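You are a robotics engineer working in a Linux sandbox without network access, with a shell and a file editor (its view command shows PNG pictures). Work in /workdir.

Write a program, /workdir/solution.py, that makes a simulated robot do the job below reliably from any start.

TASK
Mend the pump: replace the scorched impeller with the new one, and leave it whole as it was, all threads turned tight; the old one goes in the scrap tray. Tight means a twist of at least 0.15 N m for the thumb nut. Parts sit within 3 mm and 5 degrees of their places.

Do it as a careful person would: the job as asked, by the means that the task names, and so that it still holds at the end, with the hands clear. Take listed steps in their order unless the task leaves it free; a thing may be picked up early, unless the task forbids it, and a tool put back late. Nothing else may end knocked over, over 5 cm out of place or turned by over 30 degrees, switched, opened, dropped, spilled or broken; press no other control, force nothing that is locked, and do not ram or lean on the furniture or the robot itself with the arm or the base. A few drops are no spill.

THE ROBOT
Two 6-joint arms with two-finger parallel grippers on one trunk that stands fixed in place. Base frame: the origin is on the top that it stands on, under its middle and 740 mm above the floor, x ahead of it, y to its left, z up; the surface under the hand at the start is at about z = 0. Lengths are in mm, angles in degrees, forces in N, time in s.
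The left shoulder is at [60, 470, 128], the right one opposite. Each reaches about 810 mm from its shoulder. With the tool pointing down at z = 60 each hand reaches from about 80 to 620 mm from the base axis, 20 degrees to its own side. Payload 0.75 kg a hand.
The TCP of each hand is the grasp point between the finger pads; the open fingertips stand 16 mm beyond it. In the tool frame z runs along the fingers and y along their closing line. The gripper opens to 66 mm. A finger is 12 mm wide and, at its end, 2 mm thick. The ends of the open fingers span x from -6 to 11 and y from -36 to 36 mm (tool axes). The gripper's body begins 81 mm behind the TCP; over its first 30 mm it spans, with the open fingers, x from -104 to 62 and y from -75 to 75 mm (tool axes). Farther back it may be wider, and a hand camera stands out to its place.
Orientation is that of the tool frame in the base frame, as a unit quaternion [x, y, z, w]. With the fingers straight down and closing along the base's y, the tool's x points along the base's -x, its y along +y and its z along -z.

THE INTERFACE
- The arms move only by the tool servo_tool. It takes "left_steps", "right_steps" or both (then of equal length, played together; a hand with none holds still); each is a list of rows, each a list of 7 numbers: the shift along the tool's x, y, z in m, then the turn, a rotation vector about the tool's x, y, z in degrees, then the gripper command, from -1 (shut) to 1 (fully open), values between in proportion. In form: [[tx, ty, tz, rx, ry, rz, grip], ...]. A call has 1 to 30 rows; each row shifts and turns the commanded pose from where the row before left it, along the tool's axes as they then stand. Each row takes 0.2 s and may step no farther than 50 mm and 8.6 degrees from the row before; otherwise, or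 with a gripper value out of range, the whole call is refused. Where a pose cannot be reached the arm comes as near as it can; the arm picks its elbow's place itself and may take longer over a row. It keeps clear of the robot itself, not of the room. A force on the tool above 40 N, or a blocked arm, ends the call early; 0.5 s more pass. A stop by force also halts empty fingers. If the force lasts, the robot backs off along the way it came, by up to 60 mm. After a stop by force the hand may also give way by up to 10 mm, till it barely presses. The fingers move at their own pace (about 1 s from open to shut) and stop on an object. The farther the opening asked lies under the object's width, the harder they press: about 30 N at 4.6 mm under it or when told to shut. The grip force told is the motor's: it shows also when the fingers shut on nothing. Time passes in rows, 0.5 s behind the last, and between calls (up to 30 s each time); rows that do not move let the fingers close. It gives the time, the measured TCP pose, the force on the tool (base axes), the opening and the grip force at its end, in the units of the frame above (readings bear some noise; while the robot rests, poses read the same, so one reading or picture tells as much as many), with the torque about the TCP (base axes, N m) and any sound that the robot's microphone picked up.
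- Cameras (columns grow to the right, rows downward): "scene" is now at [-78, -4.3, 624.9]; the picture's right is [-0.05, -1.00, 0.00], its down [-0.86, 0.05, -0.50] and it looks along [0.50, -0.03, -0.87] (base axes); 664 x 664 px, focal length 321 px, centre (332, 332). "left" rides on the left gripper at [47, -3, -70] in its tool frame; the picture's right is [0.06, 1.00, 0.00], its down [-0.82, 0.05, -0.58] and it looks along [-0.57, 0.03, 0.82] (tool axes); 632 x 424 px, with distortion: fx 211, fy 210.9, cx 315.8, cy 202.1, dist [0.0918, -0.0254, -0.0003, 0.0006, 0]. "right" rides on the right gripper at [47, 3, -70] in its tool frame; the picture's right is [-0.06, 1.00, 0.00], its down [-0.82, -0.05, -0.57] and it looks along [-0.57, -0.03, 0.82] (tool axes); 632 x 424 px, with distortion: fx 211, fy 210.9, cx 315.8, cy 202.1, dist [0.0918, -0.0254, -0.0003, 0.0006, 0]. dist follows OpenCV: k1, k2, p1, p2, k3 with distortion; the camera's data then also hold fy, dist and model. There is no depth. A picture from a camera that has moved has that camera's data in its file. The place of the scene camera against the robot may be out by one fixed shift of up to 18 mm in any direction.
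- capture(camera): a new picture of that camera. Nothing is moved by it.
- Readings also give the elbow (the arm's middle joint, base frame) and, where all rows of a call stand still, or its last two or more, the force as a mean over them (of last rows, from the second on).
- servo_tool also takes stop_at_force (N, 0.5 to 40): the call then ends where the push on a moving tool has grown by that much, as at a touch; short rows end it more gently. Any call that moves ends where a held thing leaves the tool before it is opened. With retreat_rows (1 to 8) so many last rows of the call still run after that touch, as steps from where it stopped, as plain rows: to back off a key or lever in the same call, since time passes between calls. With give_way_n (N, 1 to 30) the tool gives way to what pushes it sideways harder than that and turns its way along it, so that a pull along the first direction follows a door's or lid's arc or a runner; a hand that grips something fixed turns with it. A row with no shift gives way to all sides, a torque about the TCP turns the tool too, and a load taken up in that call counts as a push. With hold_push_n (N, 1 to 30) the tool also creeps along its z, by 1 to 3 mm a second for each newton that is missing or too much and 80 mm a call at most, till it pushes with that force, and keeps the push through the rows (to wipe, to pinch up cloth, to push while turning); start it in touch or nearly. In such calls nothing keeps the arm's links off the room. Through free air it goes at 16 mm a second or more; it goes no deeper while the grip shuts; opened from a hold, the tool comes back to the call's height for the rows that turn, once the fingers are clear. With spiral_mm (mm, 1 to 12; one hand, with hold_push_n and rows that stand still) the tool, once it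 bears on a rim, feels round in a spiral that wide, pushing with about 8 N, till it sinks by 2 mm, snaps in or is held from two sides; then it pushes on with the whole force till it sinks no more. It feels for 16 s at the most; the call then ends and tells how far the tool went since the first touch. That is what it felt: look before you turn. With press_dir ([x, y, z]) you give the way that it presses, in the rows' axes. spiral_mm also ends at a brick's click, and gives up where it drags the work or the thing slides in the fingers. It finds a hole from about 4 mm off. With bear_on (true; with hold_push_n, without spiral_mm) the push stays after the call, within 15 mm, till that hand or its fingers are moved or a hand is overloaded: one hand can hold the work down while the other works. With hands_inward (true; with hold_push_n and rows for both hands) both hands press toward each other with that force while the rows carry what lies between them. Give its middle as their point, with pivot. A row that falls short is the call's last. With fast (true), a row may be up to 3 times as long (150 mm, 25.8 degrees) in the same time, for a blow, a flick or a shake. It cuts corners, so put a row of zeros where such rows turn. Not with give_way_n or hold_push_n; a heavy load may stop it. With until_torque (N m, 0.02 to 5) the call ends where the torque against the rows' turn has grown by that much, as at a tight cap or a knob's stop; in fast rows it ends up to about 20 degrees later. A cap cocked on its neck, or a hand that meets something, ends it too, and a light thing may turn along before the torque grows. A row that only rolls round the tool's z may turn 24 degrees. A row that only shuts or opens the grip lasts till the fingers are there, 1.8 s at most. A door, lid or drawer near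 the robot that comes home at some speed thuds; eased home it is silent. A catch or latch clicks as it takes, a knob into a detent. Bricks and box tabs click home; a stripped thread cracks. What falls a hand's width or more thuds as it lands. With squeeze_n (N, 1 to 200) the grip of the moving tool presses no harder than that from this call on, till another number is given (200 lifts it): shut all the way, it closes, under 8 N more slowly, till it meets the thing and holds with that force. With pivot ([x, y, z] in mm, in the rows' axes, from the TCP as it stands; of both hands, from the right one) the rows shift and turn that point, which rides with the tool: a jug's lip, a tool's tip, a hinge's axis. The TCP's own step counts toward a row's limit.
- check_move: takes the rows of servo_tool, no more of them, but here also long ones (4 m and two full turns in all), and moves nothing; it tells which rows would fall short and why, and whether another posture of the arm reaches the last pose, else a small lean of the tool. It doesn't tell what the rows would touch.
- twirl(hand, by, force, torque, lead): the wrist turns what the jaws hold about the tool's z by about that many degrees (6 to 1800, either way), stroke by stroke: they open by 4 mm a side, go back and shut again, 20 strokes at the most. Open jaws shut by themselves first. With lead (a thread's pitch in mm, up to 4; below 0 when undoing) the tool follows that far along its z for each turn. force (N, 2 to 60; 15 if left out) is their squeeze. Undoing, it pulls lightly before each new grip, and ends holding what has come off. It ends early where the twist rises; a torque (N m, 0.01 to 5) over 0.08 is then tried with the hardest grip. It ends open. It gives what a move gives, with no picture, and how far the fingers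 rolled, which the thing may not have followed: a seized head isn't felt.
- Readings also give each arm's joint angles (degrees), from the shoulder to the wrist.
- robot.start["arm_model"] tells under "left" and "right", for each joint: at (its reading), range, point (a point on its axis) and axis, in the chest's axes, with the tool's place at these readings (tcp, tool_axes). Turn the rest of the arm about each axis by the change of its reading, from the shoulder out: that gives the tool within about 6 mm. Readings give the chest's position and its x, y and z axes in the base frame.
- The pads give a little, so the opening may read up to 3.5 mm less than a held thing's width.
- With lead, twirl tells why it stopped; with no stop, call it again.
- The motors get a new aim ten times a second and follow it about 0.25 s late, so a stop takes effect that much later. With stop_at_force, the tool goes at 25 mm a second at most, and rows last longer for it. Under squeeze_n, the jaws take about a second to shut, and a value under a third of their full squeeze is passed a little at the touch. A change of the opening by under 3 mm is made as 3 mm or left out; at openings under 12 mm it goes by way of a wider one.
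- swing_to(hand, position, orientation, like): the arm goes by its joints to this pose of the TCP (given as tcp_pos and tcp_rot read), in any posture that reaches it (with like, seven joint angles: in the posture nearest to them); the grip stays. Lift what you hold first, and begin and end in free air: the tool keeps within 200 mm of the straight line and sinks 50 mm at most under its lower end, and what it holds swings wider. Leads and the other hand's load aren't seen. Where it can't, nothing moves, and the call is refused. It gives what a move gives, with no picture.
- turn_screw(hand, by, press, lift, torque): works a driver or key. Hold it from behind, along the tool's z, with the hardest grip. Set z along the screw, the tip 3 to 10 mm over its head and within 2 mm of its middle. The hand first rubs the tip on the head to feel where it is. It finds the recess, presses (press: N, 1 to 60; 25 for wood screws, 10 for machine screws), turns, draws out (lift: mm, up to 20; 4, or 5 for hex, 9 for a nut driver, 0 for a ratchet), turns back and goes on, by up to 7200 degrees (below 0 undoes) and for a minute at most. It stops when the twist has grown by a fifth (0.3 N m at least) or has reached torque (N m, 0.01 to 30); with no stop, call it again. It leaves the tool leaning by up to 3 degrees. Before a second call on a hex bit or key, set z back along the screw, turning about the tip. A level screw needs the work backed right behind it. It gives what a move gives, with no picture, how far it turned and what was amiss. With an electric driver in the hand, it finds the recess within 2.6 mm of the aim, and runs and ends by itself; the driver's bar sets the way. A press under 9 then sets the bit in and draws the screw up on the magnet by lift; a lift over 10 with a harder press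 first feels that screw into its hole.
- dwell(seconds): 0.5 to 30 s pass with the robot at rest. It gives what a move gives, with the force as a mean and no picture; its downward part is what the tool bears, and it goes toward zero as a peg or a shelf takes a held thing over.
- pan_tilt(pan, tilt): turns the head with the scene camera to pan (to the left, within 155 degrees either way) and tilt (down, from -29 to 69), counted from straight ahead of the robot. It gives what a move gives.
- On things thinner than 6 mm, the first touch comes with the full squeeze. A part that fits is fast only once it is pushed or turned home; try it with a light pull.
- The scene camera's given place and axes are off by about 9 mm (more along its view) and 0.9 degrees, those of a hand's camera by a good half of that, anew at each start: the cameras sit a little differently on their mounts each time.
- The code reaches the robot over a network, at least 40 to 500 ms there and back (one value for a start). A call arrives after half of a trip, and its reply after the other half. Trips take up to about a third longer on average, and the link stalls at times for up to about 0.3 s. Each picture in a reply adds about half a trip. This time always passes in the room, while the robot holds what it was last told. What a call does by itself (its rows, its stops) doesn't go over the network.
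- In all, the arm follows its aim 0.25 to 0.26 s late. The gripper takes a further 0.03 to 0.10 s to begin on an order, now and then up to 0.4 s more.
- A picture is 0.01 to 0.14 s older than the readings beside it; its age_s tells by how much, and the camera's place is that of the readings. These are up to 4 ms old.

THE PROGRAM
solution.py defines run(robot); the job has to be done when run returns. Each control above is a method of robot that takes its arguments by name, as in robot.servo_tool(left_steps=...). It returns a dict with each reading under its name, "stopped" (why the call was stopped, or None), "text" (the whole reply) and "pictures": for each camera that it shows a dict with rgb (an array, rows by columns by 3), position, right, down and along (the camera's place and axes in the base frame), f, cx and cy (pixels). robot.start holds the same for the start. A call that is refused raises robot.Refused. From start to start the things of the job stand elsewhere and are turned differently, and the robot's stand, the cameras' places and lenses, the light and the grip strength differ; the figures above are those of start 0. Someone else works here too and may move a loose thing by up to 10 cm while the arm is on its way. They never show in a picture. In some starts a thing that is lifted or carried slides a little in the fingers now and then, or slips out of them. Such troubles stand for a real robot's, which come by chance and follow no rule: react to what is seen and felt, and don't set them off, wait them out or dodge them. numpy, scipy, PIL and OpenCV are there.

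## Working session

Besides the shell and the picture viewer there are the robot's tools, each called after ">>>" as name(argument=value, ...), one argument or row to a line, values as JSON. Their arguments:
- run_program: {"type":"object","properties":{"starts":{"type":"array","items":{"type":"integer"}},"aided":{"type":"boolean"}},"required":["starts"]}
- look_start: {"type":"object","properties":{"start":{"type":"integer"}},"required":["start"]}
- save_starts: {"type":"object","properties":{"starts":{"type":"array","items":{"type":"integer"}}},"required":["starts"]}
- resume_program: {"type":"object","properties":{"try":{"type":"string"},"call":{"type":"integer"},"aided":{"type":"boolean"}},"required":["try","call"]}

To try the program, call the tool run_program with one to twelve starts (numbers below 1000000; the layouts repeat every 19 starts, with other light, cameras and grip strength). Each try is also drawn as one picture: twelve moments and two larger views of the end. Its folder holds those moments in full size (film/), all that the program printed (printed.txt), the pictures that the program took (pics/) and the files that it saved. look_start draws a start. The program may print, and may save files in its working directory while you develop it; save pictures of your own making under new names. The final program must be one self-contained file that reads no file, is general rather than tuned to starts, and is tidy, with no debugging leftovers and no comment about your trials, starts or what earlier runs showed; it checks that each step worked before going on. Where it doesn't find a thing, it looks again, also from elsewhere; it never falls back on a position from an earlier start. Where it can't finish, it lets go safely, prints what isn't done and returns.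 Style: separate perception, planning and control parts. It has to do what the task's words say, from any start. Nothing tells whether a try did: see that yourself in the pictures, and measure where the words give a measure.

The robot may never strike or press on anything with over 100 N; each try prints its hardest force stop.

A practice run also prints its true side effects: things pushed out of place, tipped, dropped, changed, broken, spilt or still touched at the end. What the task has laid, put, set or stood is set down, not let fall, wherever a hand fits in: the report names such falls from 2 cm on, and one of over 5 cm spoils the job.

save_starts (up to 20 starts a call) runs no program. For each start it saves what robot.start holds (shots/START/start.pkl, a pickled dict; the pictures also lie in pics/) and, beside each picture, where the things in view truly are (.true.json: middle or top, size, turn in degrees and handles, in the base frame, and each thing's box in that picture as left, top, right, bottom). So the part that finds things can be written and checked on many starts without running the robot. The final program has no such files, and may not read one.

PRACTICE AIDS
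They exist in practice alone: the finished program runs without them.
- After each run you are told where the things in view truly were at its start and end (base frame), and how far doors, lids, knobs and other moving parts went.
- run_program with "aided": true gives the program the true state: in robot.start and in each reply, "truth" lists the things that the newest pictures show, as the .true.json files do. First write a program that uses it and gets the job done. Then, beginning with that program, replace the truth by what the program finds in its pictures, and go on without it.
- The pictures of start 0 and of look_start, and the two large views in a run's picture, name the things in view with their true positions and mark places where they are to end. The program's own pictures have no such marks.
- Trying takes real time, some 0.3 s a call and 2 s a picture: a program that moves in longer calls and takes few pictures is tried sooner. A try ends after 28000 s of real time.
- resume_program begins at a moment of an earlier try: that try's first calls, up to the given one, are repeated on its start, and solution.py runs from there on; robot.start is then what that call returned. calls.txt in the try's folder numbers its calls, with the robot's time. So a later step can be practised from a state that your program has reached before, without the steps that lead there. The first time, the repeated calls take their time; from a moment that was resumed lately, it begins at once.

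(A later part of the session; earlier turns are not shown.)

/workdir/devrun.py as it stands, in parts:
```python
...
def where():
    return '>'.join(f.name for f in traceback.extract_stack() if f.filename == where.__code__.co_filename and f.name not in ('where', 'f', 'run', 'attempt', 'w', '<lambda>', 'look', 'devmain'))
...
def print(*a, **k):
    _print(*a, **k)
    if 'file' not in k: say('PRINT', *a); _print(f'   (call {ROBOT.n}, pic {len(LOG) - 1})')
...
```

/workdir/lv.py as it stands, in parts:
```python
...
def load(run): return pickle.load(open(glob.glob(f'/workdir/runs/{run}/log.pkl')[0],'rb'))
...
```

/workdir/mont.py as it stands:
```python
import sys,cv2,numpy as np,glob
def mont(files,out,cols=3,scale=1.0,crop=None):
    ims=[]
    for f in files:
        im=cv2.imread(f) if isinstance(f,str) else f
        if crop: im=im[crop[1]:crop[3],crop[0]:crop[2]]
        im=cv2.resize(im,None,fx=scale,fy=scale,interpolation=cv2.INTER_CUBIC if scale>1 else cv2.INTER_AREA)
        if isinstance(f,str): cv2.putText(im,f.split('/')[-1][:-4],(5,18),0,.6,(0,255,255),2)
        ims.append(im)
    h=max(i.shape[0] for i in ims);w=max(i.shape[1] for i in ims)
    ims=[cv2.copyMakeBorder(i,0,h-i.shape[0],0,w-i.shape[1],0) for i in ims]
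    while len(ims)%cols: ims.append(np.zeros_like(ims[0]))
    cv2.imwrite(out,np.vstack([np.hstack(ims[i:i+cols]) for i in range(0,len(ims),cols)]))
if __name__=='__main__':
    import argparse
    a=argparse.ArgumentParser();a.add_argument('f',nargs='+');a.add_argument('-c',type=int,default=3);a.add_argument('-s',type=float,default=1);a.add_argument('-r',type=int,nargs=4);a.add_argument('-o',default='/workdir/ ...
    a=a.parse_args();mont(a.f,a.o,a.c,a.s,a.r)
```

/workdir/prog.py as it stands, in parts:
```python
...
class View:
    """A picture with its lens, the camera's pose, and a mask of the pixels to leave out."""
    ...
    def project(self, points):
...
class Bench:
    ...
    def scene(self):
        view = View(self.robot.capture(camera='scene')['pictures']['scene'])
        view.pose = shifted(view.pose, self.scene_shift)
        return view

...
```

```bash
cd /workdir; cp -r src src_023; ls; ls runs | tail -30; cat replay.py; cat t13.py
```

```text
F.pkl
G.pkl
G7.pkl
G9.pkl
X6.pkl
arm.py
base.py
build.sh
cfg.py
col.pkl
common.py
dev.py
devrun.py
ed.py
exp1.py
exp10.py
exp11.py
exp12.py
exp13.py
exp14.py
exp2.py
exp3.py
exp4.py
exp5.py
exp6.py
exp7.py
exp8.py
exp9.py
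fit1.py
fit2.py
fit3.py
fit4.py
fit5.py
fit6.py
fit7.py
fit8.py
fit9.py
g1.py
hand.py
ins.pkl
ins.sh
kin.py
logview.py
lv.py
mk.sh
models.py
mont.py
o1.txt
o2.txt
pics
plot.py
plot2.py
pm.py
poses6.pkl
prog.py
reg1.py
reg2.py
replay.py
replay2.py
runs
shots
solution.py
src
src_021
src_022
src_023
start0
t1.py
t10.py
t11.py
t12.py
t13.py
t14.py
t15.py
t16.py
t17.py
t18.py
t19.py
t2.py
t20.py
t21.py
t22.py
t23.py
t24.py
t3.py
t4.py
t5.py
t6.py
t7.py
t8.py
t9.py
tr.sh
tt.py
v
vis.py
021_start0
021_start1
021_start18
021_start2
021_start4
021_start9
022_start20
022_start22
022_start23
022_start27
022_start28
022_start29
022_start32
022_start33
022_start34
022_start35
022_start36
022_start37
023_start39
023_start40
023_start41
023_start43
023_start44
023_start45
023_start46
023_start49
023_start50
023_start51
023_start53
023_start54
"""Replays the pictures of housing insertions through see_pump, compares with the truth."""
import sys,glob,pickle,lv,numpy as np
import prog
from prog import *
np.set_printoptions(precision=1,suppress=True,linewidth=190)
CONST={k:v for k,v in vars(prog).items() if isinstance(v,Part)}
def thaw(v,memo):
    if isinstance(v,list): return [thaw(x,memo) for x in v]
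    if isinstance(v,tuple) and v and isinstance(v[0],str):
        if v[0]=='@robot': return None
        if v[0]=='@const': return CONST[v[1]]
        if v[0]=='@ref': return memo[v[1]]
        if v[0]=='@obj':
            o=memo[v[2]]=object.__new__(getattr(prog,v[1]));o.__dict__.update({k:thaw(x,memo) for k,x in v[3].items()});return o
    return v
def state(run,step): return thaw(pickle.load(open(f'runs/{run}/cp{step}.pkl','rb'))[1],{})
if __name__=='__main__':
  for d in sorted(glob.glob('runs/'+sys.argv[1])):
    run=d[5:]
    if not glob.glob(d+'/cp8.pkl'): continue
    L=lv.load(run);b=state(run,7);h=b.worker;w=b.world
    idx=[i for i,l in enumerate(L) if 'fit_housing>insert' in l['where']]
    h.load=w.housing;w.housing.pose=None;E=[]
    for k,i in enumerate(idx):
        l=L[i];h.q=l['q'];h.read=h.arm.pose(h.q);h.gap=l['gap']
        if k==0: h.correct(l['pose']);h.hold=l['hold']
        def look(l=l):
            v=View(lv.pic(l));v.pose=h.pose@h.mount;v.hide_fingers(h.pose,h.gap);return v
        h.look=look
        b.see_pump(h,leeway=40 if k==0 else 0)
        t={x['name']:x for x in l['truth']};m=t.get('pump motor');hs=t['pump housing']
        if m is None: continue
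        M=at(*m['centre'][:2],0,m['yaw']+90)
        true=apply(inv(M),hs['centre'])+[.7,0,0]
        est=apply(inv(w.pump)@h.load_pose,[-6.2,0,28.1])
        if est[2]-28.1>118 and est[2]-28.1<135: E.append(est-true)
    E=np.array(E);print(run,len(E),'mean',E.mean(0),'max',abs(E).max(0),flush=True)
from prog import *
import pickle,json,glob,time
np.set_printoptions(precision=0,suppress=True,linewidth=170)
class R: pass
for s in range(19):
    st=pickle.load(open(f'shots/{s}/start.pkl','rb'));v=View(st['pictures']['scene']);r=R();r.start=st
    tr={t['name']:t for t in json.load(open(glob.glob(f'shots/{s}/pics/*scene.true.json')[0]))['things']}
    b=Bench(r);w=b.world;w.mat,w.mat_half=find_mat(v)
    f=find_pump(v,w.pump_shape(),lambda p:w.inset(p)>0);w.pump=at(279.3,tr['pump motor']['centre'][1],0)
    v.pose=shifted(v.pose,w.pump[:3,3]-f.pose[:3,3]);w.mat,w.mat_half=find_mat(v)
    for t in (w.tray,w.new): t.pose=b.candidates(v,t)[0]
    v.hidden[:]=0;cl=clutter(v)
    hand=max(b.hands,key=lambda h:ease(h,[raised(w.pump@seat,70) for seat in NUT_SEATS]));o=[]
    for t in (*w.nuts,w.housing):
        p=plan_parking(w,t,[hand],cl);t.seat=None;t.pose=p;o.append(p[:2,3]-[0,w.pump[1,3]])
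    w.old.seat=None
    t0=time.time()
    try: rl=plan_parking(w,w.new,b.hands,cl)[:2,3]-[0,w.pump[1,3]]
    except Trouble: rl=None
    print(s,hand.side,w.pump[1,3],*o,'relay',rl,round(time.time()-t0,1),[[plan_grip(h,w,t) is not None for h in b.hands] for t in (w.housing,w.new)])
```

View /workdir/start0/pics/000_scene.png

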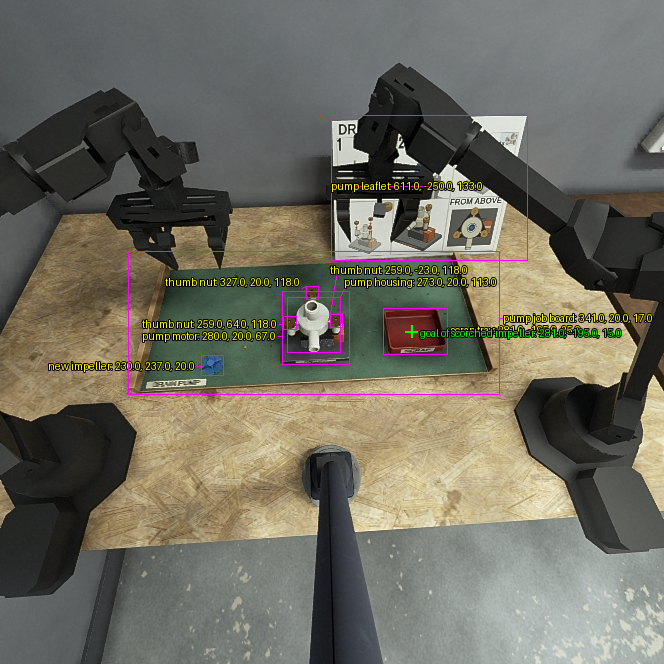

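```bash
cd /workdir; cat > t25.py <<'E'
import cv2,glob,numpy as np,pickle,json
from prog import *
tiles=[]
for s in range(19):
    st=pickle.load(open(f'shots/{s}/start.pkl','rb'));p=st['pictures']['scene'];v=View(p)
    tr={t['name']:t for t in json.load(open(glob.glob(f'shots/{s}/pics/*scene.true.json')[0]))['things']}
    y=tr['pump motor']['centre'][1]
    X,Y=np.meshgrid(np.arange(520,160,-1.6),np.arange(y+390,y-390,-1.6),indexing='ij')
    px=v.project(np.stack([X,Y,0*X+11],-1).reshape(-1,3)).reshape(*X.shape,2)
    im=cv2.remap(p['rgb'],px[...,0].astype(np.float32),px[...,1].astype(np.float32),cv2.INTER_LINEAR)[...,::-1].copy()
    cv2.putText(im,str(s),(5,25),0,.8,(0,255,255),2);tiles.append(im)
tiles.append(tiles[0]*0)
cv2.imwrite('v/a.png',np.vstack([np.hstack(tiles[i:i+4]) for i in range(0,20,4)]))
E
python t25.py
```

```text
(no output)
```

View /workdir/v/a.png

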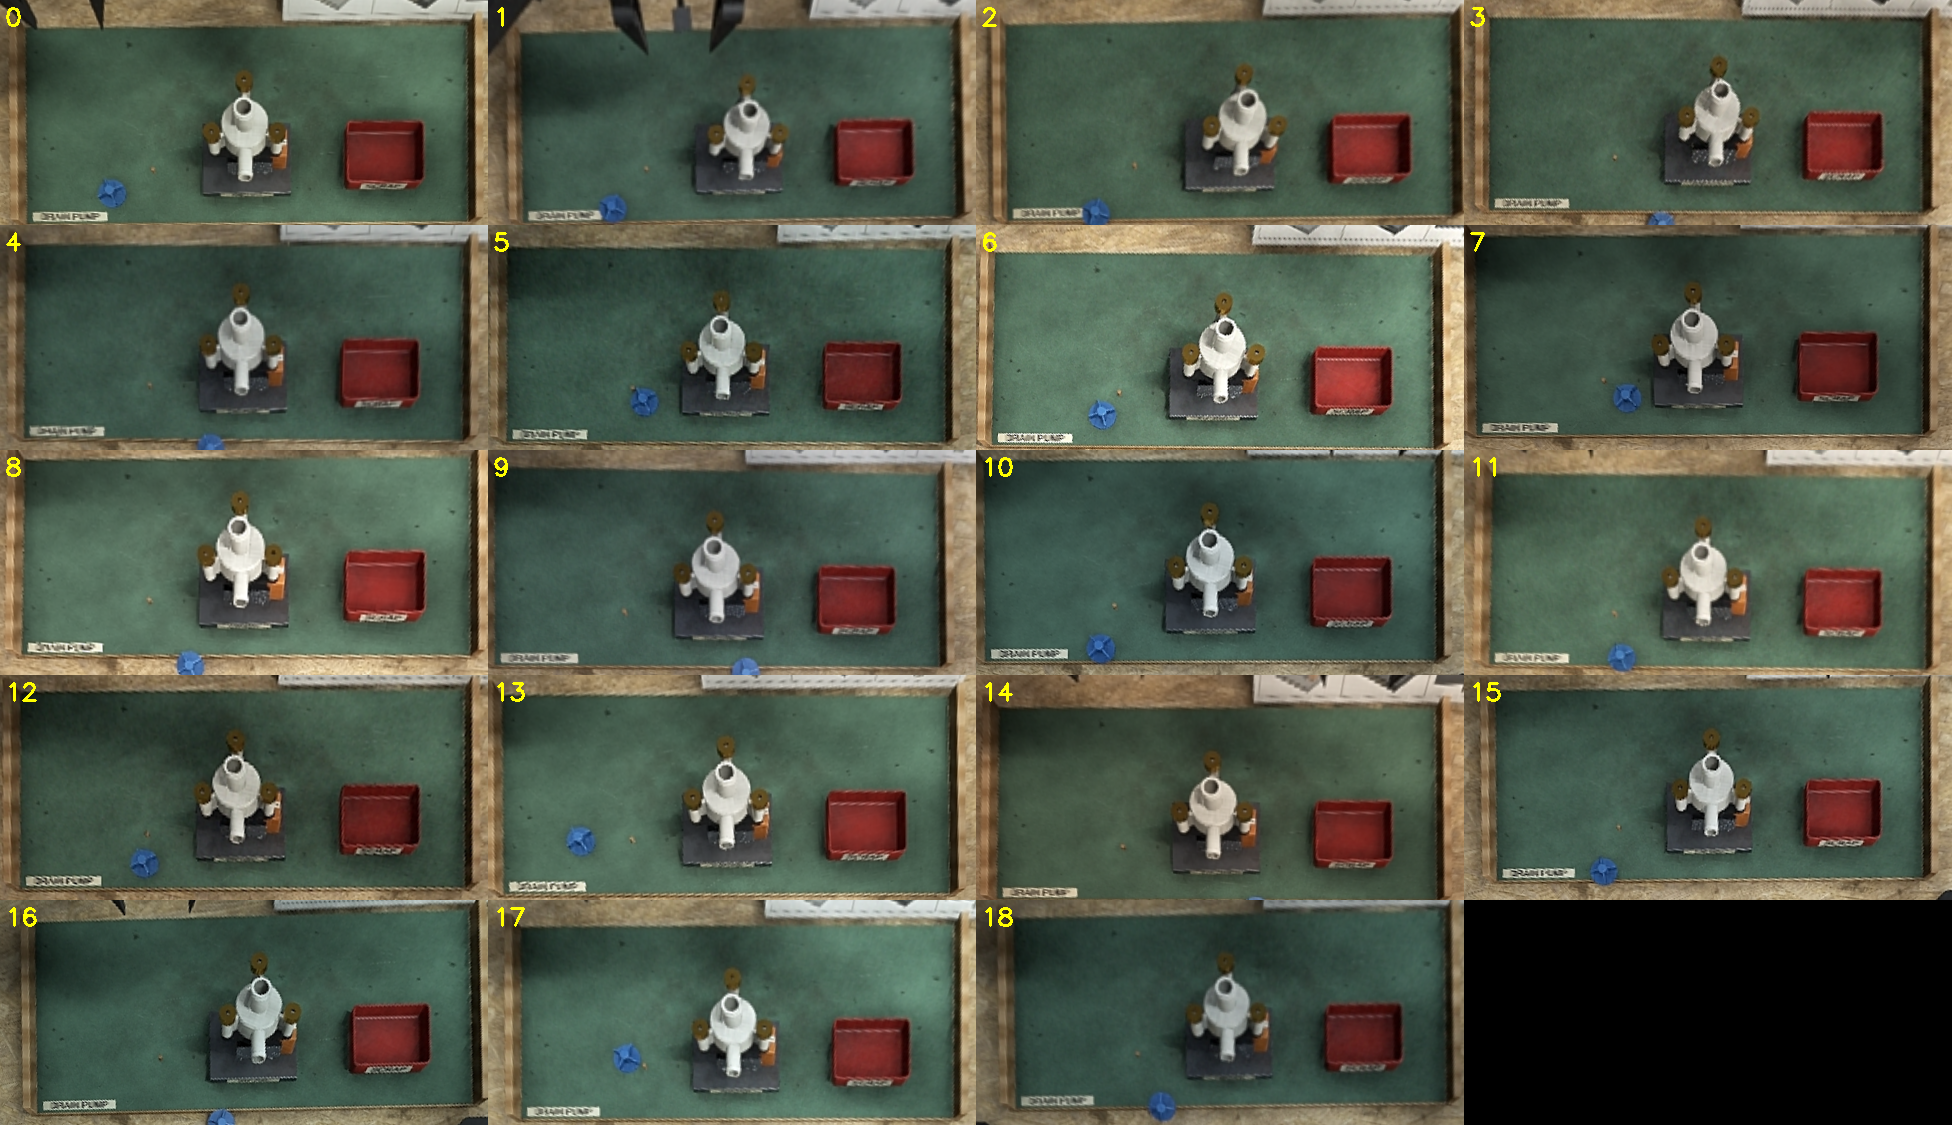

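```bash
cd /workdir; ls shots | wc -l; cat lv.py | head -30; cat > t26.py <<'E'
import cv2,glob,numpy as np,pickle,json,os
from prog import *
np.set_printoptions(precision=2,suppress=True,linewidth=170)
for s in sorted(map(int,os.listdir('shots'))):
    st=pickle.load(open(f'shots/{s}/start.pkl','rb'));p=st['pictures']['scene'];v=View(p)
    tr={t['name']:t for t in json.load(open(glob.glob(f'shots/{s}/pics/*scene.true.json')[0]))['things']}
    y=tr['pump motor']['centre'][1]
    r,g,b=np.moveaxis(v.image,-1,0);q=r/np.maximum(g,1)
    def reg(x0,x1,y0,y1):
        m=np.zeros(q.shape,np.uint8);cv2.fillConvexPoly(m,np.rint(v.project([[x0,y0,11],[x1,y0,11],[x1,y1,11],[x0,y1,11]])).astype(np.int32),1);return m>0
    a=reg(245,305,y+120,y+180);i=np.argmax(np.where(a,q,0));c=v.image.reshape(-1,3)[i]
    bg=reg(330,430,y+110,y+320)
    print(s,'peg',c,round(c[0]/c[1],2),round(c[2]/c[1],2),'n',[(q[a]>t).sum() for t in (.9,.95,1)],'bg',np.percentile(q[bg],[50,99,100]))
E
python t26.py
```

```text
19
import pickle,sys,glob,cv2,numpy as np,argparse
from mont import mont
def load(run): return pickle.load(open(glob.glob(f'/workdir/runs/{run}/log.pkl')[0],'rb'))
def pic(l):
    p=dict(l['pic']);p['rgb']=cv2.imdecode(p['rgb'],1);return p
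def getview(l):
    import prog
    v=prog.View(pic(l))
    if 'pose' in l: v.pose=l['pose']@l['mount'];v.hide_fingers(l['pose'],l['gap'])
    return v
def show(items,cols=3,scale=1,crop=None,fits=True):
    ims=[]
    for name,l in items:
        im=pic(l)['rgb'][:,:,::-1].copy();o=np.zeros(2)
        if crop: im=im[crop[1]:crop[3],crop[0]:crop[2]];o=np.array(crop[:2])
        im=cv2.resize(im,None,fx=scale,fy=scale,interpolation=cv2.INTER_CUBIC if scale>1 else cv2.INTER_AREA)
        txt=''
        for f,col in zip(l['fits'][-3:] if fits else [],[(0,0,255),(255,0,255),(0,255,255)]):
            for p in f['pix']:
                q=(p-o+.5)*scale-.5;cv2.circle(im,(int(q[0]*16),int(q[1]*16)),14,col,-1,cv2.LINE_AA,4)
            txt+=f" {f['share']:.2f}"
        cv2.putText(im,f"{name} {l['where'][-40:]}{txt}",(3,14),0,.45,(0,255,255),1);ims.append(im)
    mont(ims,'/workdir/v/a.png',cols)
if __name__=='__main__':
    a=argparse.ArgumentParser();a.add_argument('i',nargs='+');a.add_argument('-c',type=int,default=3);a.add_argument('-s',type=float,default=1);a.add_argument('-r',type=int,nargs=4);a.add_argument('-n',action='store_true')
    a=a.parse_args();items=[]
    for x in a.i:
        if '_' in x: L=load(x);run=x
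        else: items.append((run[-3:]+':'+x,L[int(x)]))
    show(items,a.c,a.s,a.r,not a.n)
0 peg [141.38 130.05 110.86] 1.09 0.85 n [np.int64(13), np.int64(9), np.int64(7)] bg [0.74 0.78 0.8 ]
1 peg [121.22 117.38  99.78] 1.03 0.85 n [np.int64(9), np.int64(7), np.int64(2)] bg [0.73 0.78 0.8 ]
2 peg [123.94 114.25  94.95] 1.08 0.83 n [np.int64(16), np.int64(13), np.int64(7)] bg [0.75 0.78 0.81]
3 peg [118.06 114.7   97.57] 1.03 0.85 n [np.int64(11), np.int64(6), np.int64(2)] bg [0.75 0.79 0.81]
4 peg [91.15 89.77 75.03] 1.02 0.84 n [np.int64(9), np.int64(4), np.int64(3)] bg [0.74 0.78 0.8 ]
5 peg [111.74 106.39  93.45] 1.05 0.88 n [np.int64(8), np.int64(6), np.int64(2)] bg [0.75 0.8  0.82]
6 peg [167.18 151.26 124.54] 1.11 0.82 n [np.int64(16), np.int64(13), np.int64(9)] bg [0.75 0.79 0.81]
7 peg [117.46 105.27  88.18] 1.12 0.84 n [np.int64(14), np.int64(11), np.int64(7)] bg [0.75 0.79 0.8 ]
8 peg [132.54 128.2  107.08] 1.03 0.84 n [np.int64(10), np.int64(5), np.int64(3)] bg [0.75 0.78 0.79]
9 peg [128.8  115.54  93.91] 1.11 0.81 n [np.int64(18), np.int64(15), np.int64(11)] bg [0.75 0.79 0.81]
10 peg [149.41 133.8  110.65] 1.12 0.83 n [np.int64(14), np.int64(13), np.int64(7)] bg [0.75 0.79 0.8 ]
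11 peg [126.4  119.75  99.11] 1.06 0.83 n [np.int64(12), np.int64(8), np.int64(3)] bg [0.75 0.79 0.81]
12 peg [103.59  99.13  85.66] 1.05 0.86 n [np.int64(9), np.int64(6), np.int64(3)] bg [0.75 0.8  0.82]
13 peg [143.47 138.59 117.28] 1.04 0.85 n [np.int64(9), np.int64(7), np.int64(2)] bg [0.75 0.78 0.79]
14 peg [120.53 113.83  99.03] 1.06 0.87 n [np.int64(8), np.int64(6), np.int64(4)] bg [0.75 0.79 0.8 ]
15 peg [108.57 102.04  82.97] 1.06 0.81 n [np.int64(12), np.int64(6), np.int64(4)] bg [0.74 0.78 0.8 ]
16 peg [113.67 101.99  84.4 ] 1.11 0.83 n [np.int64(14), np.int64(10), np.int64(6)] bg [0.74 0.79 0.82]
17 peg [144.09 134.9  113.31] 1.07 0.84 n [np.int64(12), np.int64(8), np.int64(5)] bg [0.74 0.79 0.8 ]
18 peg [105.8   97.14  81.45] 1.09 0.84 n [np.int64(12), np.int64(7), np.int64(5)] bg [0.74 0.79 0.81]
```

```bash
cd /workdir; cat ins.sh tr.sh; for r in 023_start40 023_start53; do echo == $r; awk '/===== 6/,/===== 7/' runs/$r/trace.txt | awk '/INSERT/,0' | grep -E "push|load|REPLY|PRINT|INSERT|LEAVE" | cut -c1-170 | tail -60; done
```

```text
#!/bin/bash
# compact view of insert steps: ins.sh RUN stepindex
awk -v s=$2 '/=====/{on=($5==s)} on' runs/$1/trace.txt | awk '/INSERT/{p=1} p' | grep -E 'INSERT|load|push|PRINT|REPLY' | sed -E 's/ +/ /g; s/tip \[[^]]*\]//; s/gap.*//' | awk '/load/{printf "%s ", $0; next} {sub(/^\[[^]]*\]/,""); print}' | cut -c1-200
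#!/bin/bash
# tr.sh RUN from to : trace lines by call number
awk -v a=$2 -v b=$3 '{n=substr($1,2)+0; if(n>=a&&n<=b) print}' /workdir/runs/$1/trace.txt | cut -c1-${4:-170}
== 023_start40
[351 t611 p100]   load [ 0.01  0.03 90.65] tilt 0.7
[351 t611 p100] LEAVE_ON_PUMP
[355 t618 p101] PRINT the new impeller does not sit on its seat; trying again
[369 t639 p104]   push [0.  0.  2.5] [0 0 0] r tip [ 279.18 -133.45   90.76] F[-0.7 -0.6  0.1] gap 42.5
[370 t640 p104]   push [0.08 0.12 2.5 ] [0 0 0] r tip [ 279.07 -133.22   91.96] F[ 0.5  0.9 -2. ] gap 42.5
[371 t641 p104]   push [0.11 0.02 2.5 ] [0 0 0] r tip [ 278.96 -133.44   93.66] F[-0.7  0.7 -3.1] gap 42.5
[372 t642 p104]   push [0.15 0.09 2.5 ] [0 0 0] r tip [ 279.05 -133.28   95.16] F[ 0.5  1.8 -3.3] gap 42.5
[373 t643 p104]   push [0.11 0.02 4.  ] [0 0 0] r tip [ 278.81 -133.32   98.45] F[-0.3 -1.1 -2.7] gap 42.5
[374 t644 p104]   push [0.19 0.01 4.  ] [0 0 0] r tip [ 279.01 -133.41  101.26] F[-0.5 -1.8 -2.3] gap 42.5
[375 t645 p104]   push [0.1  0.03 4.  ] [0 0 0] r tip [ 279.28 -132.99  104.88] F[-1.2 -1.4 -2.3] gap 42.5
[376 t646 p104]   push [-0.01 -0.15  4.  ] [0 0 0] r tip [ 279.65 -132.58  107.68] F[-0.8 -0.1 -1.7] gap 42.5
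[377 t647 p104]   push [-0.18 -0.32  4.  ] [0 0 0] r tip [ 279.14 -133.53  111.57] F[-0.6  0.2 -1.4] gap 42.5
[378 t648 p104]   push [0.03 0.04 4.  ] [0 0 0] r tip [ 279.35 -132.72  115.26] F[-0.5 -0.5 -1.9] gap 42.5
[379 t649 p104]   push [-0.06 -0.28  4.  ] [0 0 0] r tip [ 279.45 -132.92  119.76] F[ 0.5 -0.2 -2.5] gap 42.5
[380 t650 p104]   push [-0.1  -0.19  4.  ] [0 0 0] r tip [ 279.01 -133.66  123.26] F[-0.4  0.2 -1.7] gap 42.5
[381 t651 p104]   push [0.07 0.09 4.  ] [0 0 0] r tip [ 278.92 -133.76  126.67] F[-1.1 -0.2 -1.8] gap 42.5
[382 t652 p104]   push [0.1  0.13 4.  ] [0 0 0] r tip [ 279.54 -133.02  131.17] F[ 0.1  0.2 -2.3] gap 42.5
[383 t652 p105] INSERT
[385 t654 p106]   load [ -0.73   2.3  127.62] tilt 0.5
[390 t659 p107]   load [  0.09   0.11 123.87] tilt 0.3
[392 t661 p108]   load [ -0.97  -1.93 110.28] tilt 0.4
[393 t663 p108]   push [ 0.49  0.97 -3.  ] [-0. -0. -0.] r tip [ 277.77 -133.38  106.8 ] F[0.  1.1 0.8] gap 42.5
[394 t663 p109]   load [ -0.64  -0.9  106.5 ] tilt 0.3
[395 t664 p109]   push [ 0.32  0.45 -1.  ] [-0. -0. -0.] r tip [ 278.01 -133.61  106.66] F[1.2 0.6 1.9] gap 42.5
[396 t664 p110]   load [ -0.64  -0.9  106.14] tilt 0.4
[397 t666 p110]   push [ 0.32  0.45 -1.  ] [-0. -0. -0.] r tip [ 278.3  -133.21  104.8 ] F[-0.6 -1.   1.4] gap 42.5
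[398 t666 p111]   load [ -0.34  -0.39 103.88] tilt 0.3
[399 t667 p111]   push [ 0.17  0.2  -3.  ] [-0. -0. -0.] r tip [ 278.93 -132.17  102.6 ] F[-0.2  0.1  1.4] gap 42.5
[400 t667 p112]   load [  0.29   0.73 102.09] tilt 0.1
[401 t669 p112]   push [-0.14 -0.36 -3.  ] [-0. -0. -0.] r tip [ 279.02 -131.92  102.22] F[-1.3 -1.4 14.7] gap 42.5
[402 t669 p113]   load [  0.23   0.58 101.69] tilt 0.2
[403 t670 p113]   push [-0.36 -0.93  2.  ] [-0. -0. -0.] r tip [ 279.01 -132.38  102.14] F[ 1.   1.4 11.4] gap 42.5
[404 t670 p114]   load [  0.17   0.28 101.2 ] tilt 0.2
[405 t672 p114]   push [-0.53 -0.85  1.26] [-0. -0. -0.] r tip [ 278.28 -133.39  100.5 ] F[2.6 3.5 1.5] gap 42.5
[406 t672 p115]   load [-0.23 -0.49 99.89] tilt 0.2
[407 t673 p115]   push [ 0.11  0.24 -3.  ] [-0. -0. -0.] r tip [ 278.45 -133.34   99.24] F[0.1 1.5 1.5] gap 42.5
[408 t673 p116]   load [-0.25 -0.41 98.86] tilt 0.2
[409 t674 p116]   push [ 0.12  0.21 -3.  ] [-0. -0. -0.] r tip [ 278.58 -133.15   97.79] F[0.  0.9 1.4] gap 42.5
[410 t674 p117]   load [-0.19 -0.35 96.75] tilt 0.4
[411 t676 p117]   push [ 0.  0. -3.] [-0. -0. -0.] r tip [ 278.47 -132.98   94.77] F[0.4 0.3 1.3] gap 42.5
[412 t676 p118]   load [-0.13 -0.3  94.04] tilt 0.4
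[413 t678 p118]   push [ 0.  0. -3.] [-0. -0. -0.] r tip [ 278.63 -133.28   92.02] F[0.5 0.3 3. ] gap 42.5
[414 t678 p119]   load [-0.14 -0.24 91.42] tilt 0.2
[415 t679 p119]   push [ 0.  0. -3.] [-0. -0. -0.] r tip [ 278.78 -132.84   91.85] F[-0.5  0.3 13.1] gap 42.5
[416 t679 p120]   load [ 0.18  0.11 91.14] tilt 0.2
[417 t680 p120]   push [ 0.  0. -3.] [-0. -0. -0.] r tip [ 278.91 -132.76   91.94] F[-2.2 -3.3 18.9] gap 42.5
[418 t680 p121]   load [ 0.15  0.07 91.15] tilt 0.3
[419 t682 p121]   push [ 0.   -0.09 -3.  ] [-0. -0. -0.] r tip [ 278.96 -132.77   91.84] F[-2.6 -6.  21. ] gap 42.5
[420 t682 p122]   load [ 0.   -0.15 90.23] tilt 0.5
[421 t683 p122]   push [ 0.  -0.9 -3. ] [-0. -0. -0.] r tip [ 278.58 -133.21   89.99] F[-2.1 -2.  24.9] gap 42.9
[422 t683 p123]   load [-0.02 -0.12 90.22] tilt 0.3
[423 t685 p123]   push [ 0.   0.  -1.5] [-0. -0. -0.] r tip [ 278.7  -132.95   90.82] F[-3.3 -6.1 29.3] gap 42.9
[424 t685 p124]   load [-0.06 -0.08 90.18] tilt 0.3
[425 t686 p124]   push [-0.09 -0.93 -1.5 ] [-0. -0. -0.] r tip [ 278.7  -132.92   90.87] F[-2.  -3.9 30.1] gap 42.9
[426 t686 p125]   load [-0.02 -0.15 90.26] tilt 0.3
[427 t688 p125] REPLY None ['heard: pop']
[427 t688 p125]   push [ 0.   -0.27 -1.5 ] [-0. -0. -0.] r tip [ 278.73 -132.91   90.91] F[-2.2 -3.7 32.9] gap 42.9
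[428 t688 p126]   load [ 0.04 -0.01 90.26] tilt 0.5
[428 t688 p126] LEAVE_ON_PUMP
[430 t690 p126] REPLY None ['heard: snap']
== 023_start53
[334 t598 p89] INSERT
[336 t602 p90]   load [  0.69   1.37 131.83] tilt 0.2
[341 t606 p91]   load [ -0.38  -0.31 123.96] tilt 0.4
[343 t608 p92]   load [ -1.24  -0.21 105.92] tilt 0.5
[344 t610 p92]   push [ 0.62  0.11 -1.  ] [-0.01 -0.   -0.  ] l tip [276.61 -27.28 106.19] F[ 0.2 -1.5  0.6] gap 42.7
[345 t610 p93]   load [ -1.28  -0.32 104.97] tilt 0.5
[346 t611 p93]   push [ 0.64  0.17 -1.  ] [-0.01 -0.   -0.  ] l tip [276.49 -26.81 103.98] F[ 0.5 -1.5  1.7] gap 42.7
[347 t611 p94]   load [ -1.42   0.08 102.94] tilt 0.7
[348 t612 p94]   push [ 0.71 -0.03 -1.  ] [-0.07 -0.   -0.  ] l tip [276.64 -26.76 103.14] F[ 0.3 -1.8  0.8] gap 42.7
[349 t612 p95]   load [ -1.34   0.02 101.97] tilt 0.7
[350 t613 p95]   push [ 0.67 -0.   -3.  ] [-0.07 -0.   -0.  ] l tip [277.23 -27.44 100.83] F[ 0.2 -0.7  2.2] gap 42.7
[351 t613 p96]   load [ -0.27  -0.27 100.14] tilt 0.6
[352 t614 p96]   push [ 0.13  0.14 -3.  ] [-0.04 -0.   -0.  ] l tip [277.88 -26.8   96.29] F[ 0.6 -1.8  1.2] gap 42.7
[353 t614 p97]   load [-0.17  0.16 94.82] tilt 0.7
[354 t616 p97]   push [ 0.  0. -3.] [-0.07 -0.   -0.  ] l tip [277.88 -26.91  94.38] F[-0.3 -1.   1.2] gap 42.7
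[355 t616 p98]   load [ 0.11 -0.18 93.38] tilt 0.6
[356 t617 p98]   push [ 0.  0. -3.] [-0.04 -0.   -0.  ] l tip [278.02 -27.07  91.37] F[ 1.7 -3.5 10.1] gap 42.7
[357 t617 p99]   load [ 0.16 -0.15 90.26] tilt 0.7
[358 t618 p99]   push [ 0.   -0.15 -3.  ] [-0.05 -0.   -0.  ] l tip [278.   -27.21  91.55] F[ 1.2 -1.7 12.7] gap 42.7
[359 t618 p100]   load [ 0.22 -0.23 90.24] tilt 0.2
[360 t619 p100]   push [ 0.  0. -3.] [-0. -0. -0.] l tip [277.97 -27.18  91.45] F[-0.3  0.9 14.6] gap 42.7
[361 t619 p101]   load [ 0.22 -0.23 90.22] tilt 0.3
[362 t620 p101]   push [ 0.  0. -3.] [-0. -0. -0.] l tip [277.95 -27.18  91.36] F[-1.7  2.1 16.3] gap 42.7
[363 t620 p102]   load [ 0.22 -0.22 90.21] tilt 0.3
[364 t622 p102]   push [ 0.  0. -3.] [-0. -0. -0.] l tip [277.97 -27.18  91.4 ] F[-1.8  4.5 17.5] gap 42.7
[365 t622 p103]   load [ 0.18 -0.25 90.23] tilt 0.4
[366 t623 p103]   push [ 0.    0.45 -3.  ] [-0. -0. -0.] l tip [277.91 -27.2   91.42] F[-2.2  4.4 18.9] gap 42.7
[367 t623 p104]   load [ 0.23 -0.25 90.04] tilt 0.8
[368 t624 p104]   push [ 0.    0.42 -3.  ] [ 0.07 -0.   -0.  ] l tip [278.   -27.26  91.17] F[-3.2  5.1 20.8] gap 42.7
[369 t624 p105]   load [ 0.21 -0.11 89.63] tilt 1.1
[370 t625 p105]   push [-0.06  0.63 -3.  ] [ 0.14 -0.   -0.  ] l tip [277.88 -26.67  89.66] F[-4.   3.6 21.6] gap 42.7
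[371 t625 p106]   load [ 0.2   0.02 89.07] tilt 0.6
[372 t626 p106]   push [-0.3   0.18 -3.  ] [ 0.02 -0.   -0.  ] l tip [277.95 -27.08  90.01] F[-2.6  4.  22.7] gap 42.7
[373 t626 p107]   load [ 0.2   0.03 89.07] tilt 0.6
[374 t628 p107]   push [ 0.   0.3 -1.5] [ 0.03 -0.   -0.  ] l tip [277.93 -27.07  89.89] F[-2.9  5.  24.4] gap 42.7
[375 t628 p108]   load [ 0.22  0.04 89.02] tilt 0.7
[376 t629 p108]   push [ 0.   0.6 -1.5] [ 0.04 -0.   -0.  ] l tip [277.82 -27.13  90.1 ] F[-0.4 -0.9 27.6] gap 42.7
[377 t629 p109]   load [ 0.23  0.03 89.06] tilt 0.8
[378 t630 p109] REPLY None ['heard: pop']
[378 t630 p109]   push [ 0.   0.  -1.5] [ 0.08 -0.   -0.  ] l tip [278.02 -27.05  90.15] F[-0.9  2.  26.5] gap 42.7
[379 t630 p110]   load [ 0.32  0.02 89.09] tilt 0.6
[380 t631 p110]   push [ 0.   0.  -1.5] [ 0.01 -0.   -0.  ] l tip [278.01 -26.98  90.07] F[-2.4  2.5 29.3] gap 42.7
[381 t631 p111]   load [ 0.29  0.01 89.16] tilt 0.7
[382 t633 p111]   push [ 0.   0.  -1.5] [ 0.04 -0.   -0.  ] l tip [278.   -27.02  90.22] F[-5.1  9.  25. ] gap 42.7
[383 t633 p112]   load [ 0.3  -0.01 89.23] tilt 0.8
[384 t634 p112]   push [-0.63  1.8  -1.5 ] [ 0.07 -0.   -0.  ] l tip [278.03 -27.14  90.06] F[-1.8  1.2 29.7] gap 42.7
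[385 t634 p113]   load [ 0.33 -0.   89.21] tilt 0.8
[386 t635 p113]   push [ 0.   0.  -1.5] [ 0.08 -0.   -0.  ] l tip [278.08 -27.1   90.26] F[-1.7  2.5 33.8] gap 42.7
[387 t635 p114]   load [ 0.35 -0.02 89.24] tilt 0.9
[387 t635 p114] LEAVE_ON_PUMP
[389 t637 p114] REPLY None ['heard: snap']
```

```bash
cd /workdir; awk '/===== 6/,/===== 7/' runs/023_start40/trace.txt | awk '/INSERT/,0' | grep -E "push|load|REPLY|PRINT|INSERT|LEAVE|track new" | cut -c1-170 | grep -v "track new" | head -70 | tail -42;  for r in runs/02[23]*; do echo == $r $(awk '/===== 6/,/===== 7/' $r/trace.txt | awk '/INSERT/,0' | grep -E "REPLY|LEAVE|PRINT" -B0 -A1| grep -E "heard|push|LEAVE|PRINT" | sed -E 's/.*heard: ([a-z, ]*).*/\1/; s/.*push.*F\[.* ([-0-9.]+) *\] gap.*/@\1/; s/.*LEAVE.*/|leave|/;s/.*PRINT.*/RETRY/'); done
```

```text
[346 t608 p97]   push [ 0.   -0.18 -1.5 ] [-0. -0. -0.] r tip [ 278.71 -131.35   90.93] F[-2.3 -5.  26.1] gap 42.9
[347 t608 p98]   load [ 0.02  0.05 90.5 ] tilt 0.4
[348 t610 p98]   push [ 0.  -0.6 -1.5] [-0. -0. -0.] r tip [ 278.65 -131.38   90.92] F[-3.2 -6.9 28.1] gap 42.9
[349 t610 p99]   load [-0.01  0.13 90.44] tilt 0.6
[350 t611 p99] REPLY None ['heard: snap']
[350 t611 p99]   push [-0.06 -1.17 -1.5 ] [-0. -0. -0.] r tip [ 278.69 -131.25   91.01] F[-2.9 -6.3 32.2] gap 42.9
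[351 t611 p100]   load [ 0.01  0.03 90.65] tilt 0.7
[351 t611 p100] LEAVE_ON_PUMP
[355 t618 p101] PRINT the new impeller does not sit on its seat; trying again
[369 t639 p104]   push [0.  0.  2.5] [0 0 0] r tip [ 279.18 -133.45   90.76] F[-0.7 -0.6  0.1] gap 42.5
[370 t640 p104]   push [0.08 0.12 2.5 ] [0 0 0] r tip [ 279.07 -133.22   91.96] F[ 0.5  0.9 -2. ] gap 42.5
[371 t641 p104]   push [0.11 0.02 2.5 ] [0 0 0] r tip [ 278.96 -133.44   93.66] F[-0.7  0.7 -3.1] gap 42.5
[372 t642 p104]   push [0.15 0.09 2.5 ] [0 0 0] r tip [ 279.05 -133.28   95.16] F[ 0.5  1.8 -3.3] gap 42.5
[373 t643 p104]   push [0.11 0.02 4.  ] [0 0 0] r tip [ 278.81 -133.32   98.45] F[-0.3 -1.1 -2.7] gap 42.5
[374 t644 p104]   push [0.19 0.01 4.  ] [0 0 0] r tip [ 279.01 -133.41  101.26] F[-0.5 -1.8 -2.3] gap 42.5
[375 t645 p104]   push [0.1  0.03 4.  ] [0 0 0] r tip [ 279.28 -132.99  104.88] F[-1.2 -1.4 -2.3] gap 42.5
[376 t646 p104]   push [-0.01 -0.15  4.  ] [0 0 0] r tip [ 279.65 -132.58  107.68] F[-0.8 -0.1 -1.7] gap 42.5
[377 t647 p104]   push [-0.18 -0.32  4.  ] [0 0 0] r tip [ 279.14 -133.53  111.57] F[-0.6  0.2 -1.4] gap 42.5
[378 t648 p104]   push [0.03 0.04 4.  ] [0 0 0] r tip [ 279.35 -132.72  115.26] F[-0.5 -0.5 -1.9] gap 42.5
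[379 t649 p104]   push [-0.06 -0.28  4.  ] [0 0 0] r tip [ 279.45 -132.92  119.76] F[ 0.5 -0.2 -2.5] gap 42.5
[380 t650 p104]   push [-0.1  -0.19  4.  ] [0 0 0] r tip [ 279.01 -133.66  123.26] F[-0.4  0.2 -1.7] gap 42.5
[381 t651 p104]   push [0.07 0.09 4.  ] [0 0 0] r tip [ 278.92 -133.76  126.67] F[-1.1 -0.2 -1.8] gap 42.5
[382 t652 p104]   push [0.1  0.13 4.  ] [0 0 0] r tip [ 279.54 -133.02  131.17] F[ 0.1  0.2 -2.3] gap 42.5
[383 t652 p105] INSERT
[385 t654 p106]   load [ -0.73   2.3  127.62] tilt 0.5
[390 t659 p107]   load [  0.09   0.11 123.87] tilt 0.3
[392 t661 p108]   load [ -0.97  -1.93 110.28] tilt 0.4
[393 t663 p108]   push [ 0.49  0.97 -3.  ] [-0. -0. -0.] r tip [ 277.77 -133.38  106.8 ] F[0.  1.1 0.8] gap 42.5
[394 t663 p109]   load [ -0.64  -0.9  106.5 ] tilt 0.3
[395 t664 p109]   push [ 0.32  0.45 -1.  ] [-0. -0. -0.] r tip [ 278.01 -133.61  106.66] F[1.2 0.6 1.9] gap 42.5
[396 t664 p110]   load [ -0.64  -0.9  106.14] tilt 0.4
[397 t666 p110]   push [ 0.32  0.45 -1.  ] [-0. -0. -0.] r tip [ 278.3  -133.21  104.8 ] F[-0.6 -1.   1.4] gap 42.5
[398 t666 p111]   load [ -0.34  -0.39 103.88] tilt 0.3
[399 t667 p111]   push [ 0.17  0.2  -3.  ] [-0. -0. -0.] r tip [ 278.93 -132.17  102.6 ] F[-0.2  0.1  1.4] gap 42.5
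[400 t667 p112]   load [  0.29   0.73 102.09] tilt 0.1
[401 t669 p112]   push [-0.14 -0.36 -3.  ] [-0. -0. -0.] r tip [ 279.02 -131.92  102.22] F[-1.3 -1.4 14.7] gap 42.5
[402 t669 p113]   load [  0.23   0.58 101.69] tilt 0.2
[403 t670 p113]   push [-0.36 -0.93  2.  ] [-0. -0. -0.] r tip [ 279.01 -132.38  102.14] F[ 1.   1.4 11.4] gap 42.5
[404 t670 p114]   load [  0.17   0.28 101.2 ] tilt 0.2
[405 t672 p114]   push [-0.53 -0.85  1.26] [-0. -0. -0.] r tip [ 278.28 -133.39  100.5 ] F[2.6 3.5 1.5] gap 42.5
[406 t672 p115]   load [-0.23 -0.49 99.89] tilt 0.2
[407 t673 p115]   push [ 0.11  0.24 -3.  ] [-0. -0. -0.] r tip [ 278.45 -133.34   99.24] F[0.1 1.5 1.5] gap 42.5
== runs/022_start20 RETRY RETRY RETRY RETRY RETRY RETRY
== runs/022_start22 RETRY RETRY snap @20. |leave|
== runs/022_start23 RETRY snap @21.8 |leave|
== runs/022_start27 RETRY |leave|
== runs/022_start28 snap @20.2 |leave|
== runs/022_start29 RETRY RETRY snap @16.1 |leave|
== runs/022_start32
== runs/022_start33 snap @25.8 |leave|
== runs/022_start34
== runs/022_start35
== runs/022_start36 RETRY RETRY RETRY snap @13.3 |leave|
== runs/022_start37 RETRY snap @14.2 |leave|
== runs/023_start39
== runs/023_start40 snap @32.2 |leave| RETRY pop @32.9 |leave| snap
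== runs/023_start41 snap @21.7 |leave|
== runs/023_start43
== runs/023_start44 |leave| snap
== runs/023_start45 snap @19.2 |leave|
== runs/023_start46 snap @21. |leave|
== runs/023_start49 snap @22.7 |leave|
== runs/023_start50
== runs/023_start51 snap @16.3 |leave|
== runs/023_start53 pop @26.5 |leave| snap
== runs/023_start54
```

```bash
cd /workdir; for r in runs/02[123]*; do echo == $r $(awk '/===== 5/,/===== 6/' $r/trace.txt | awk '/DRAW_OFF/,0' | grep -E "heard|push|PRINT" | head -22 | sed -E 's/.*heard: ([a-z, ]*).*/\1/; s/.*push.*tip \[.* ([-0-9.]+) *\] F\[.* ([-0-9.]+) *\] gap.*/\2/; s/.*PRINT.*/RETRY/'); done | cut -c1-170; ls runs/023_start53; tail -20 runs/023_start53/printed.txt
```

```text
== runs/021_start0 pop 1.5 1.3 0.9 1.2 6.3 RETRY 1. 4.8 12.2
== runs/021_start1 pop 1.6 1.9 10. RETRY RETRY RETRY
== runs/021_start18 pop 1.5 1.9 1.3 4.8 12.5 RETRY RETRY
== runs/021_start2 pop 1.3 1.3 1.1 6.4 14.7
== runs/021_start4 RETRY pop 1.5 1.2 1.9 11.6 RETRY RETRY
== runs/021_start9 pop -1.7 1. 1.7 1.5 1.3 9.4 RETRY RETRY
== runs/022_start20 pop 1.3 1.2 1.6 4.8 12.8
== runs/022_start22 pop -3.7 0.8 1.1 1.6 3.8 15.6
== runs/022_start23 pop 1.5 1. 2. 0.4 2.5 13.5
== runs/022_start27 pop -3.7 0.5 1.6 0.9 2.1 11.3
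== runs/022_start28 pop 1.9 1.7 2. 1.4 2.4 10.7 14.1
== runs/022_start29 -20.9 pop -4. 1.6 0.7 2.1 4.4 14.
== runs/022_start32
== runs/022_start33 pop 0.9 1.2 0.8 1.4 11.
== runs/022_start34
== runs/022_start35 -20.2 pop -3.2 RETRY RETRY RETRY RETRY RETRY RETRY 0.8 1.6 1.7 2.1 10.8
== runs/022_start36 pop 1.1 1.8 0.1 9.
== runs/022_start37 pop 0.9 0.9 0.6 5.2 13.4
== runs/023_start39
== runs/023_start40 -3.8 -9.6 -11.9 -13.3 pop -3. -2.7 -1. -2.7 -2.5 -1.6 -2. -2. -1.5 -2.1 -2.4 1.1 1.3 1.3 0.7 5.6 15.5
== runs/023_start41 -3.6 -9.2 -14.1 -16.8 -19.2 pop -4.4 -5. -1.3 -1.9 -1.6 -1.5 -3. -2.6 -2.3 -1.6 2.3 0.9 2. 5. 17.5
== runs/023_start43 -5. -10.9 -12.6 -14. -16.2 -17.4 -17.4 -19.4 pop -3.3 -1.2 -1.6 -1.2 -1.2 -2.3 -2.4 -1.4 2.1 1.4 1.2 0.8 3.5
== runs/023_start44 -4.7 -10.4 -12.6 -15.1 -16.8 -20.7 pop -4. -4.1 -1.8 -2.3 -2.1 -2.5 -2.3 -2.5 -1.9 -1.7 1.9 1.9 2. 5.3 17.1
== runs/023_start45 -2.7 -5.9 -7.2 -9.6 -11.8 -12.5 -14.4 -15.1 -21.3 -21.9 RETRY -13.7 -15.2 -16.3 -18.7 -20.5 -21.1 -21.6 -21.4 pop -2.4 -1.4
== runs/023_start46 -5.9 -11.6 -13.9 pop -1.7 -2.3 -1.6 -2.6 -1.7 -1.6 -2. -1.7 -1.6 1.8 0.8 1.6 9.6
== runs/023_start49 -3.5 -12. -12.5 -15.7 -16.6 -16.5 pop -2.5 -1.9 -2.2 -0.7 -2.3 -2.4 -2. -2.2 0.9 1.1 0.7 2.4 0.6 9.4
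== runs/023_start50
== runs/023_start51 -2.7 -10. -12. -14.1 -16.6 pop -2.5 -2.7 -2.1 -1. -2.6 -1.1 -1.3 -1.8 -2.6 1.1 1.4 0.8 8. 13.3
== runs/023_start53 -4.3 -11.4 -13.6 -16.1 -18.3 pop -3.1 -4.1 -1.7 -1.3 -2.3 -2.2 -1.2 -2.2 -1. -1.9 -2.5 2.1 0.7 0.7 1.8 2.6
== runs/023_start54
calls.pkl
calls.txt
cp0.pkl
cp1.pkl
cp10.pkl
cp11.pkl
cp12.pkl
cp2.pkl
cp3.pkl
cp4.pkl
cp5.pkl
cp6.pkl
cp7.pkl
cp8.pkl
cp9.pkl
film
film.png
log.pkl
pics
printed.txt
solution.py
trace.txt
0 find the pump call 0 | 1 take off nut 1 call 11 | 2 take off nut 2 call 87 | 3 take off nut 3 call 161 | 4 take off the housing call 223 | 5 put the scorched impeller in the tray call 265 | 6 fit the new impeller call 312 | 7 put the housing back call 391 | 8 tighten nut 1 call 466 | 9 tighten nut 2 call 569 | 10 tighten nut 3 call 694 | 11 check the pump call 806 | DONE 1330.0 1440
   (call 871, pic 253)
```

```bash
cd /workdir; python - <<'E'
import pickle,glob
for d in sorted(glob.glob('runs/02[23]*')):
    try: C=pickle.load(open(d+'/calls.pkl','rb'))
    except Exception as e: print(d,e);continue
    print(d[5:],[(n,name[:3],l[7:]) for n,name,k,r in C for l in r['text'].split('\n') if l.startswith('heard')])
C=pickle.load(open('runs/023_start53/calls.pkl','rb'))
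print([c for c in C if c[1]=='capture'][50][3])
E
```

```text
022_start20 [(245, 'ser', 'pop')]
022_start22 [(245, 'ser', 'pop'), (346, 'ser', 'snap')]
022_start23 [(346, 'ser', 'pop'), (456, 'ser', 'snap')]
022_start27 [(284, 'ser', 'pop')]
022_start28 [(352, 'ser', 'pop'), (440, 'ser', 'snap')]
022_start29 [(248, 'ser', 'pop'), (405, 'ser', 'snap')]
022_start32 []
022_start33 [(288, 'ser', 'pop'), (356, 'ser', 'snap')]
022_start34 [(203, 'ser', 'thud')]
022_start35 [(247, 'ser', 'pop')]
022_start36 [(268, 'ser', 'pop'), (414, 'ser', 'snap')]
022_start37 [(312, 'ser', 'pop'), (401, 'ser', 'snap')]
023_start39 []
023_start40 [(273, 'ser', 'pop'), (350, 'ser', 'snap'), (427, 'ser', 'pop'), (430, 'ser', 'snap')]
023_start41 [(272, 'ser', 'pop'), (349, 'ser', 'snap')]
023_start43 [(324, 'ser', 'pop')]
023_start44 [(270, 'ser', 'pop'), (360, 'ser', 'snap')]
023_start45 [(324, 'ser', 'pop'), (404, 'ser', 'snap')]
023_start46 [(299, 'ser', 'pop'), (380, 'ser', 'snap')]
023_start49 [(310, 'ser', 'pop'), (383, 'ser', 'snap')]
023_start50 []
023_start51 [(333, 'ser', 'pop'), (417, 'ser', 'snap')]
023_start53 [(288, 'ser', 'pop'), (378, 'ser', 'pop'), (389, 'ser', 'snap')]
023_start54 []
{'stopped': None, 'text': 'taken', 'taken': ''}
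```

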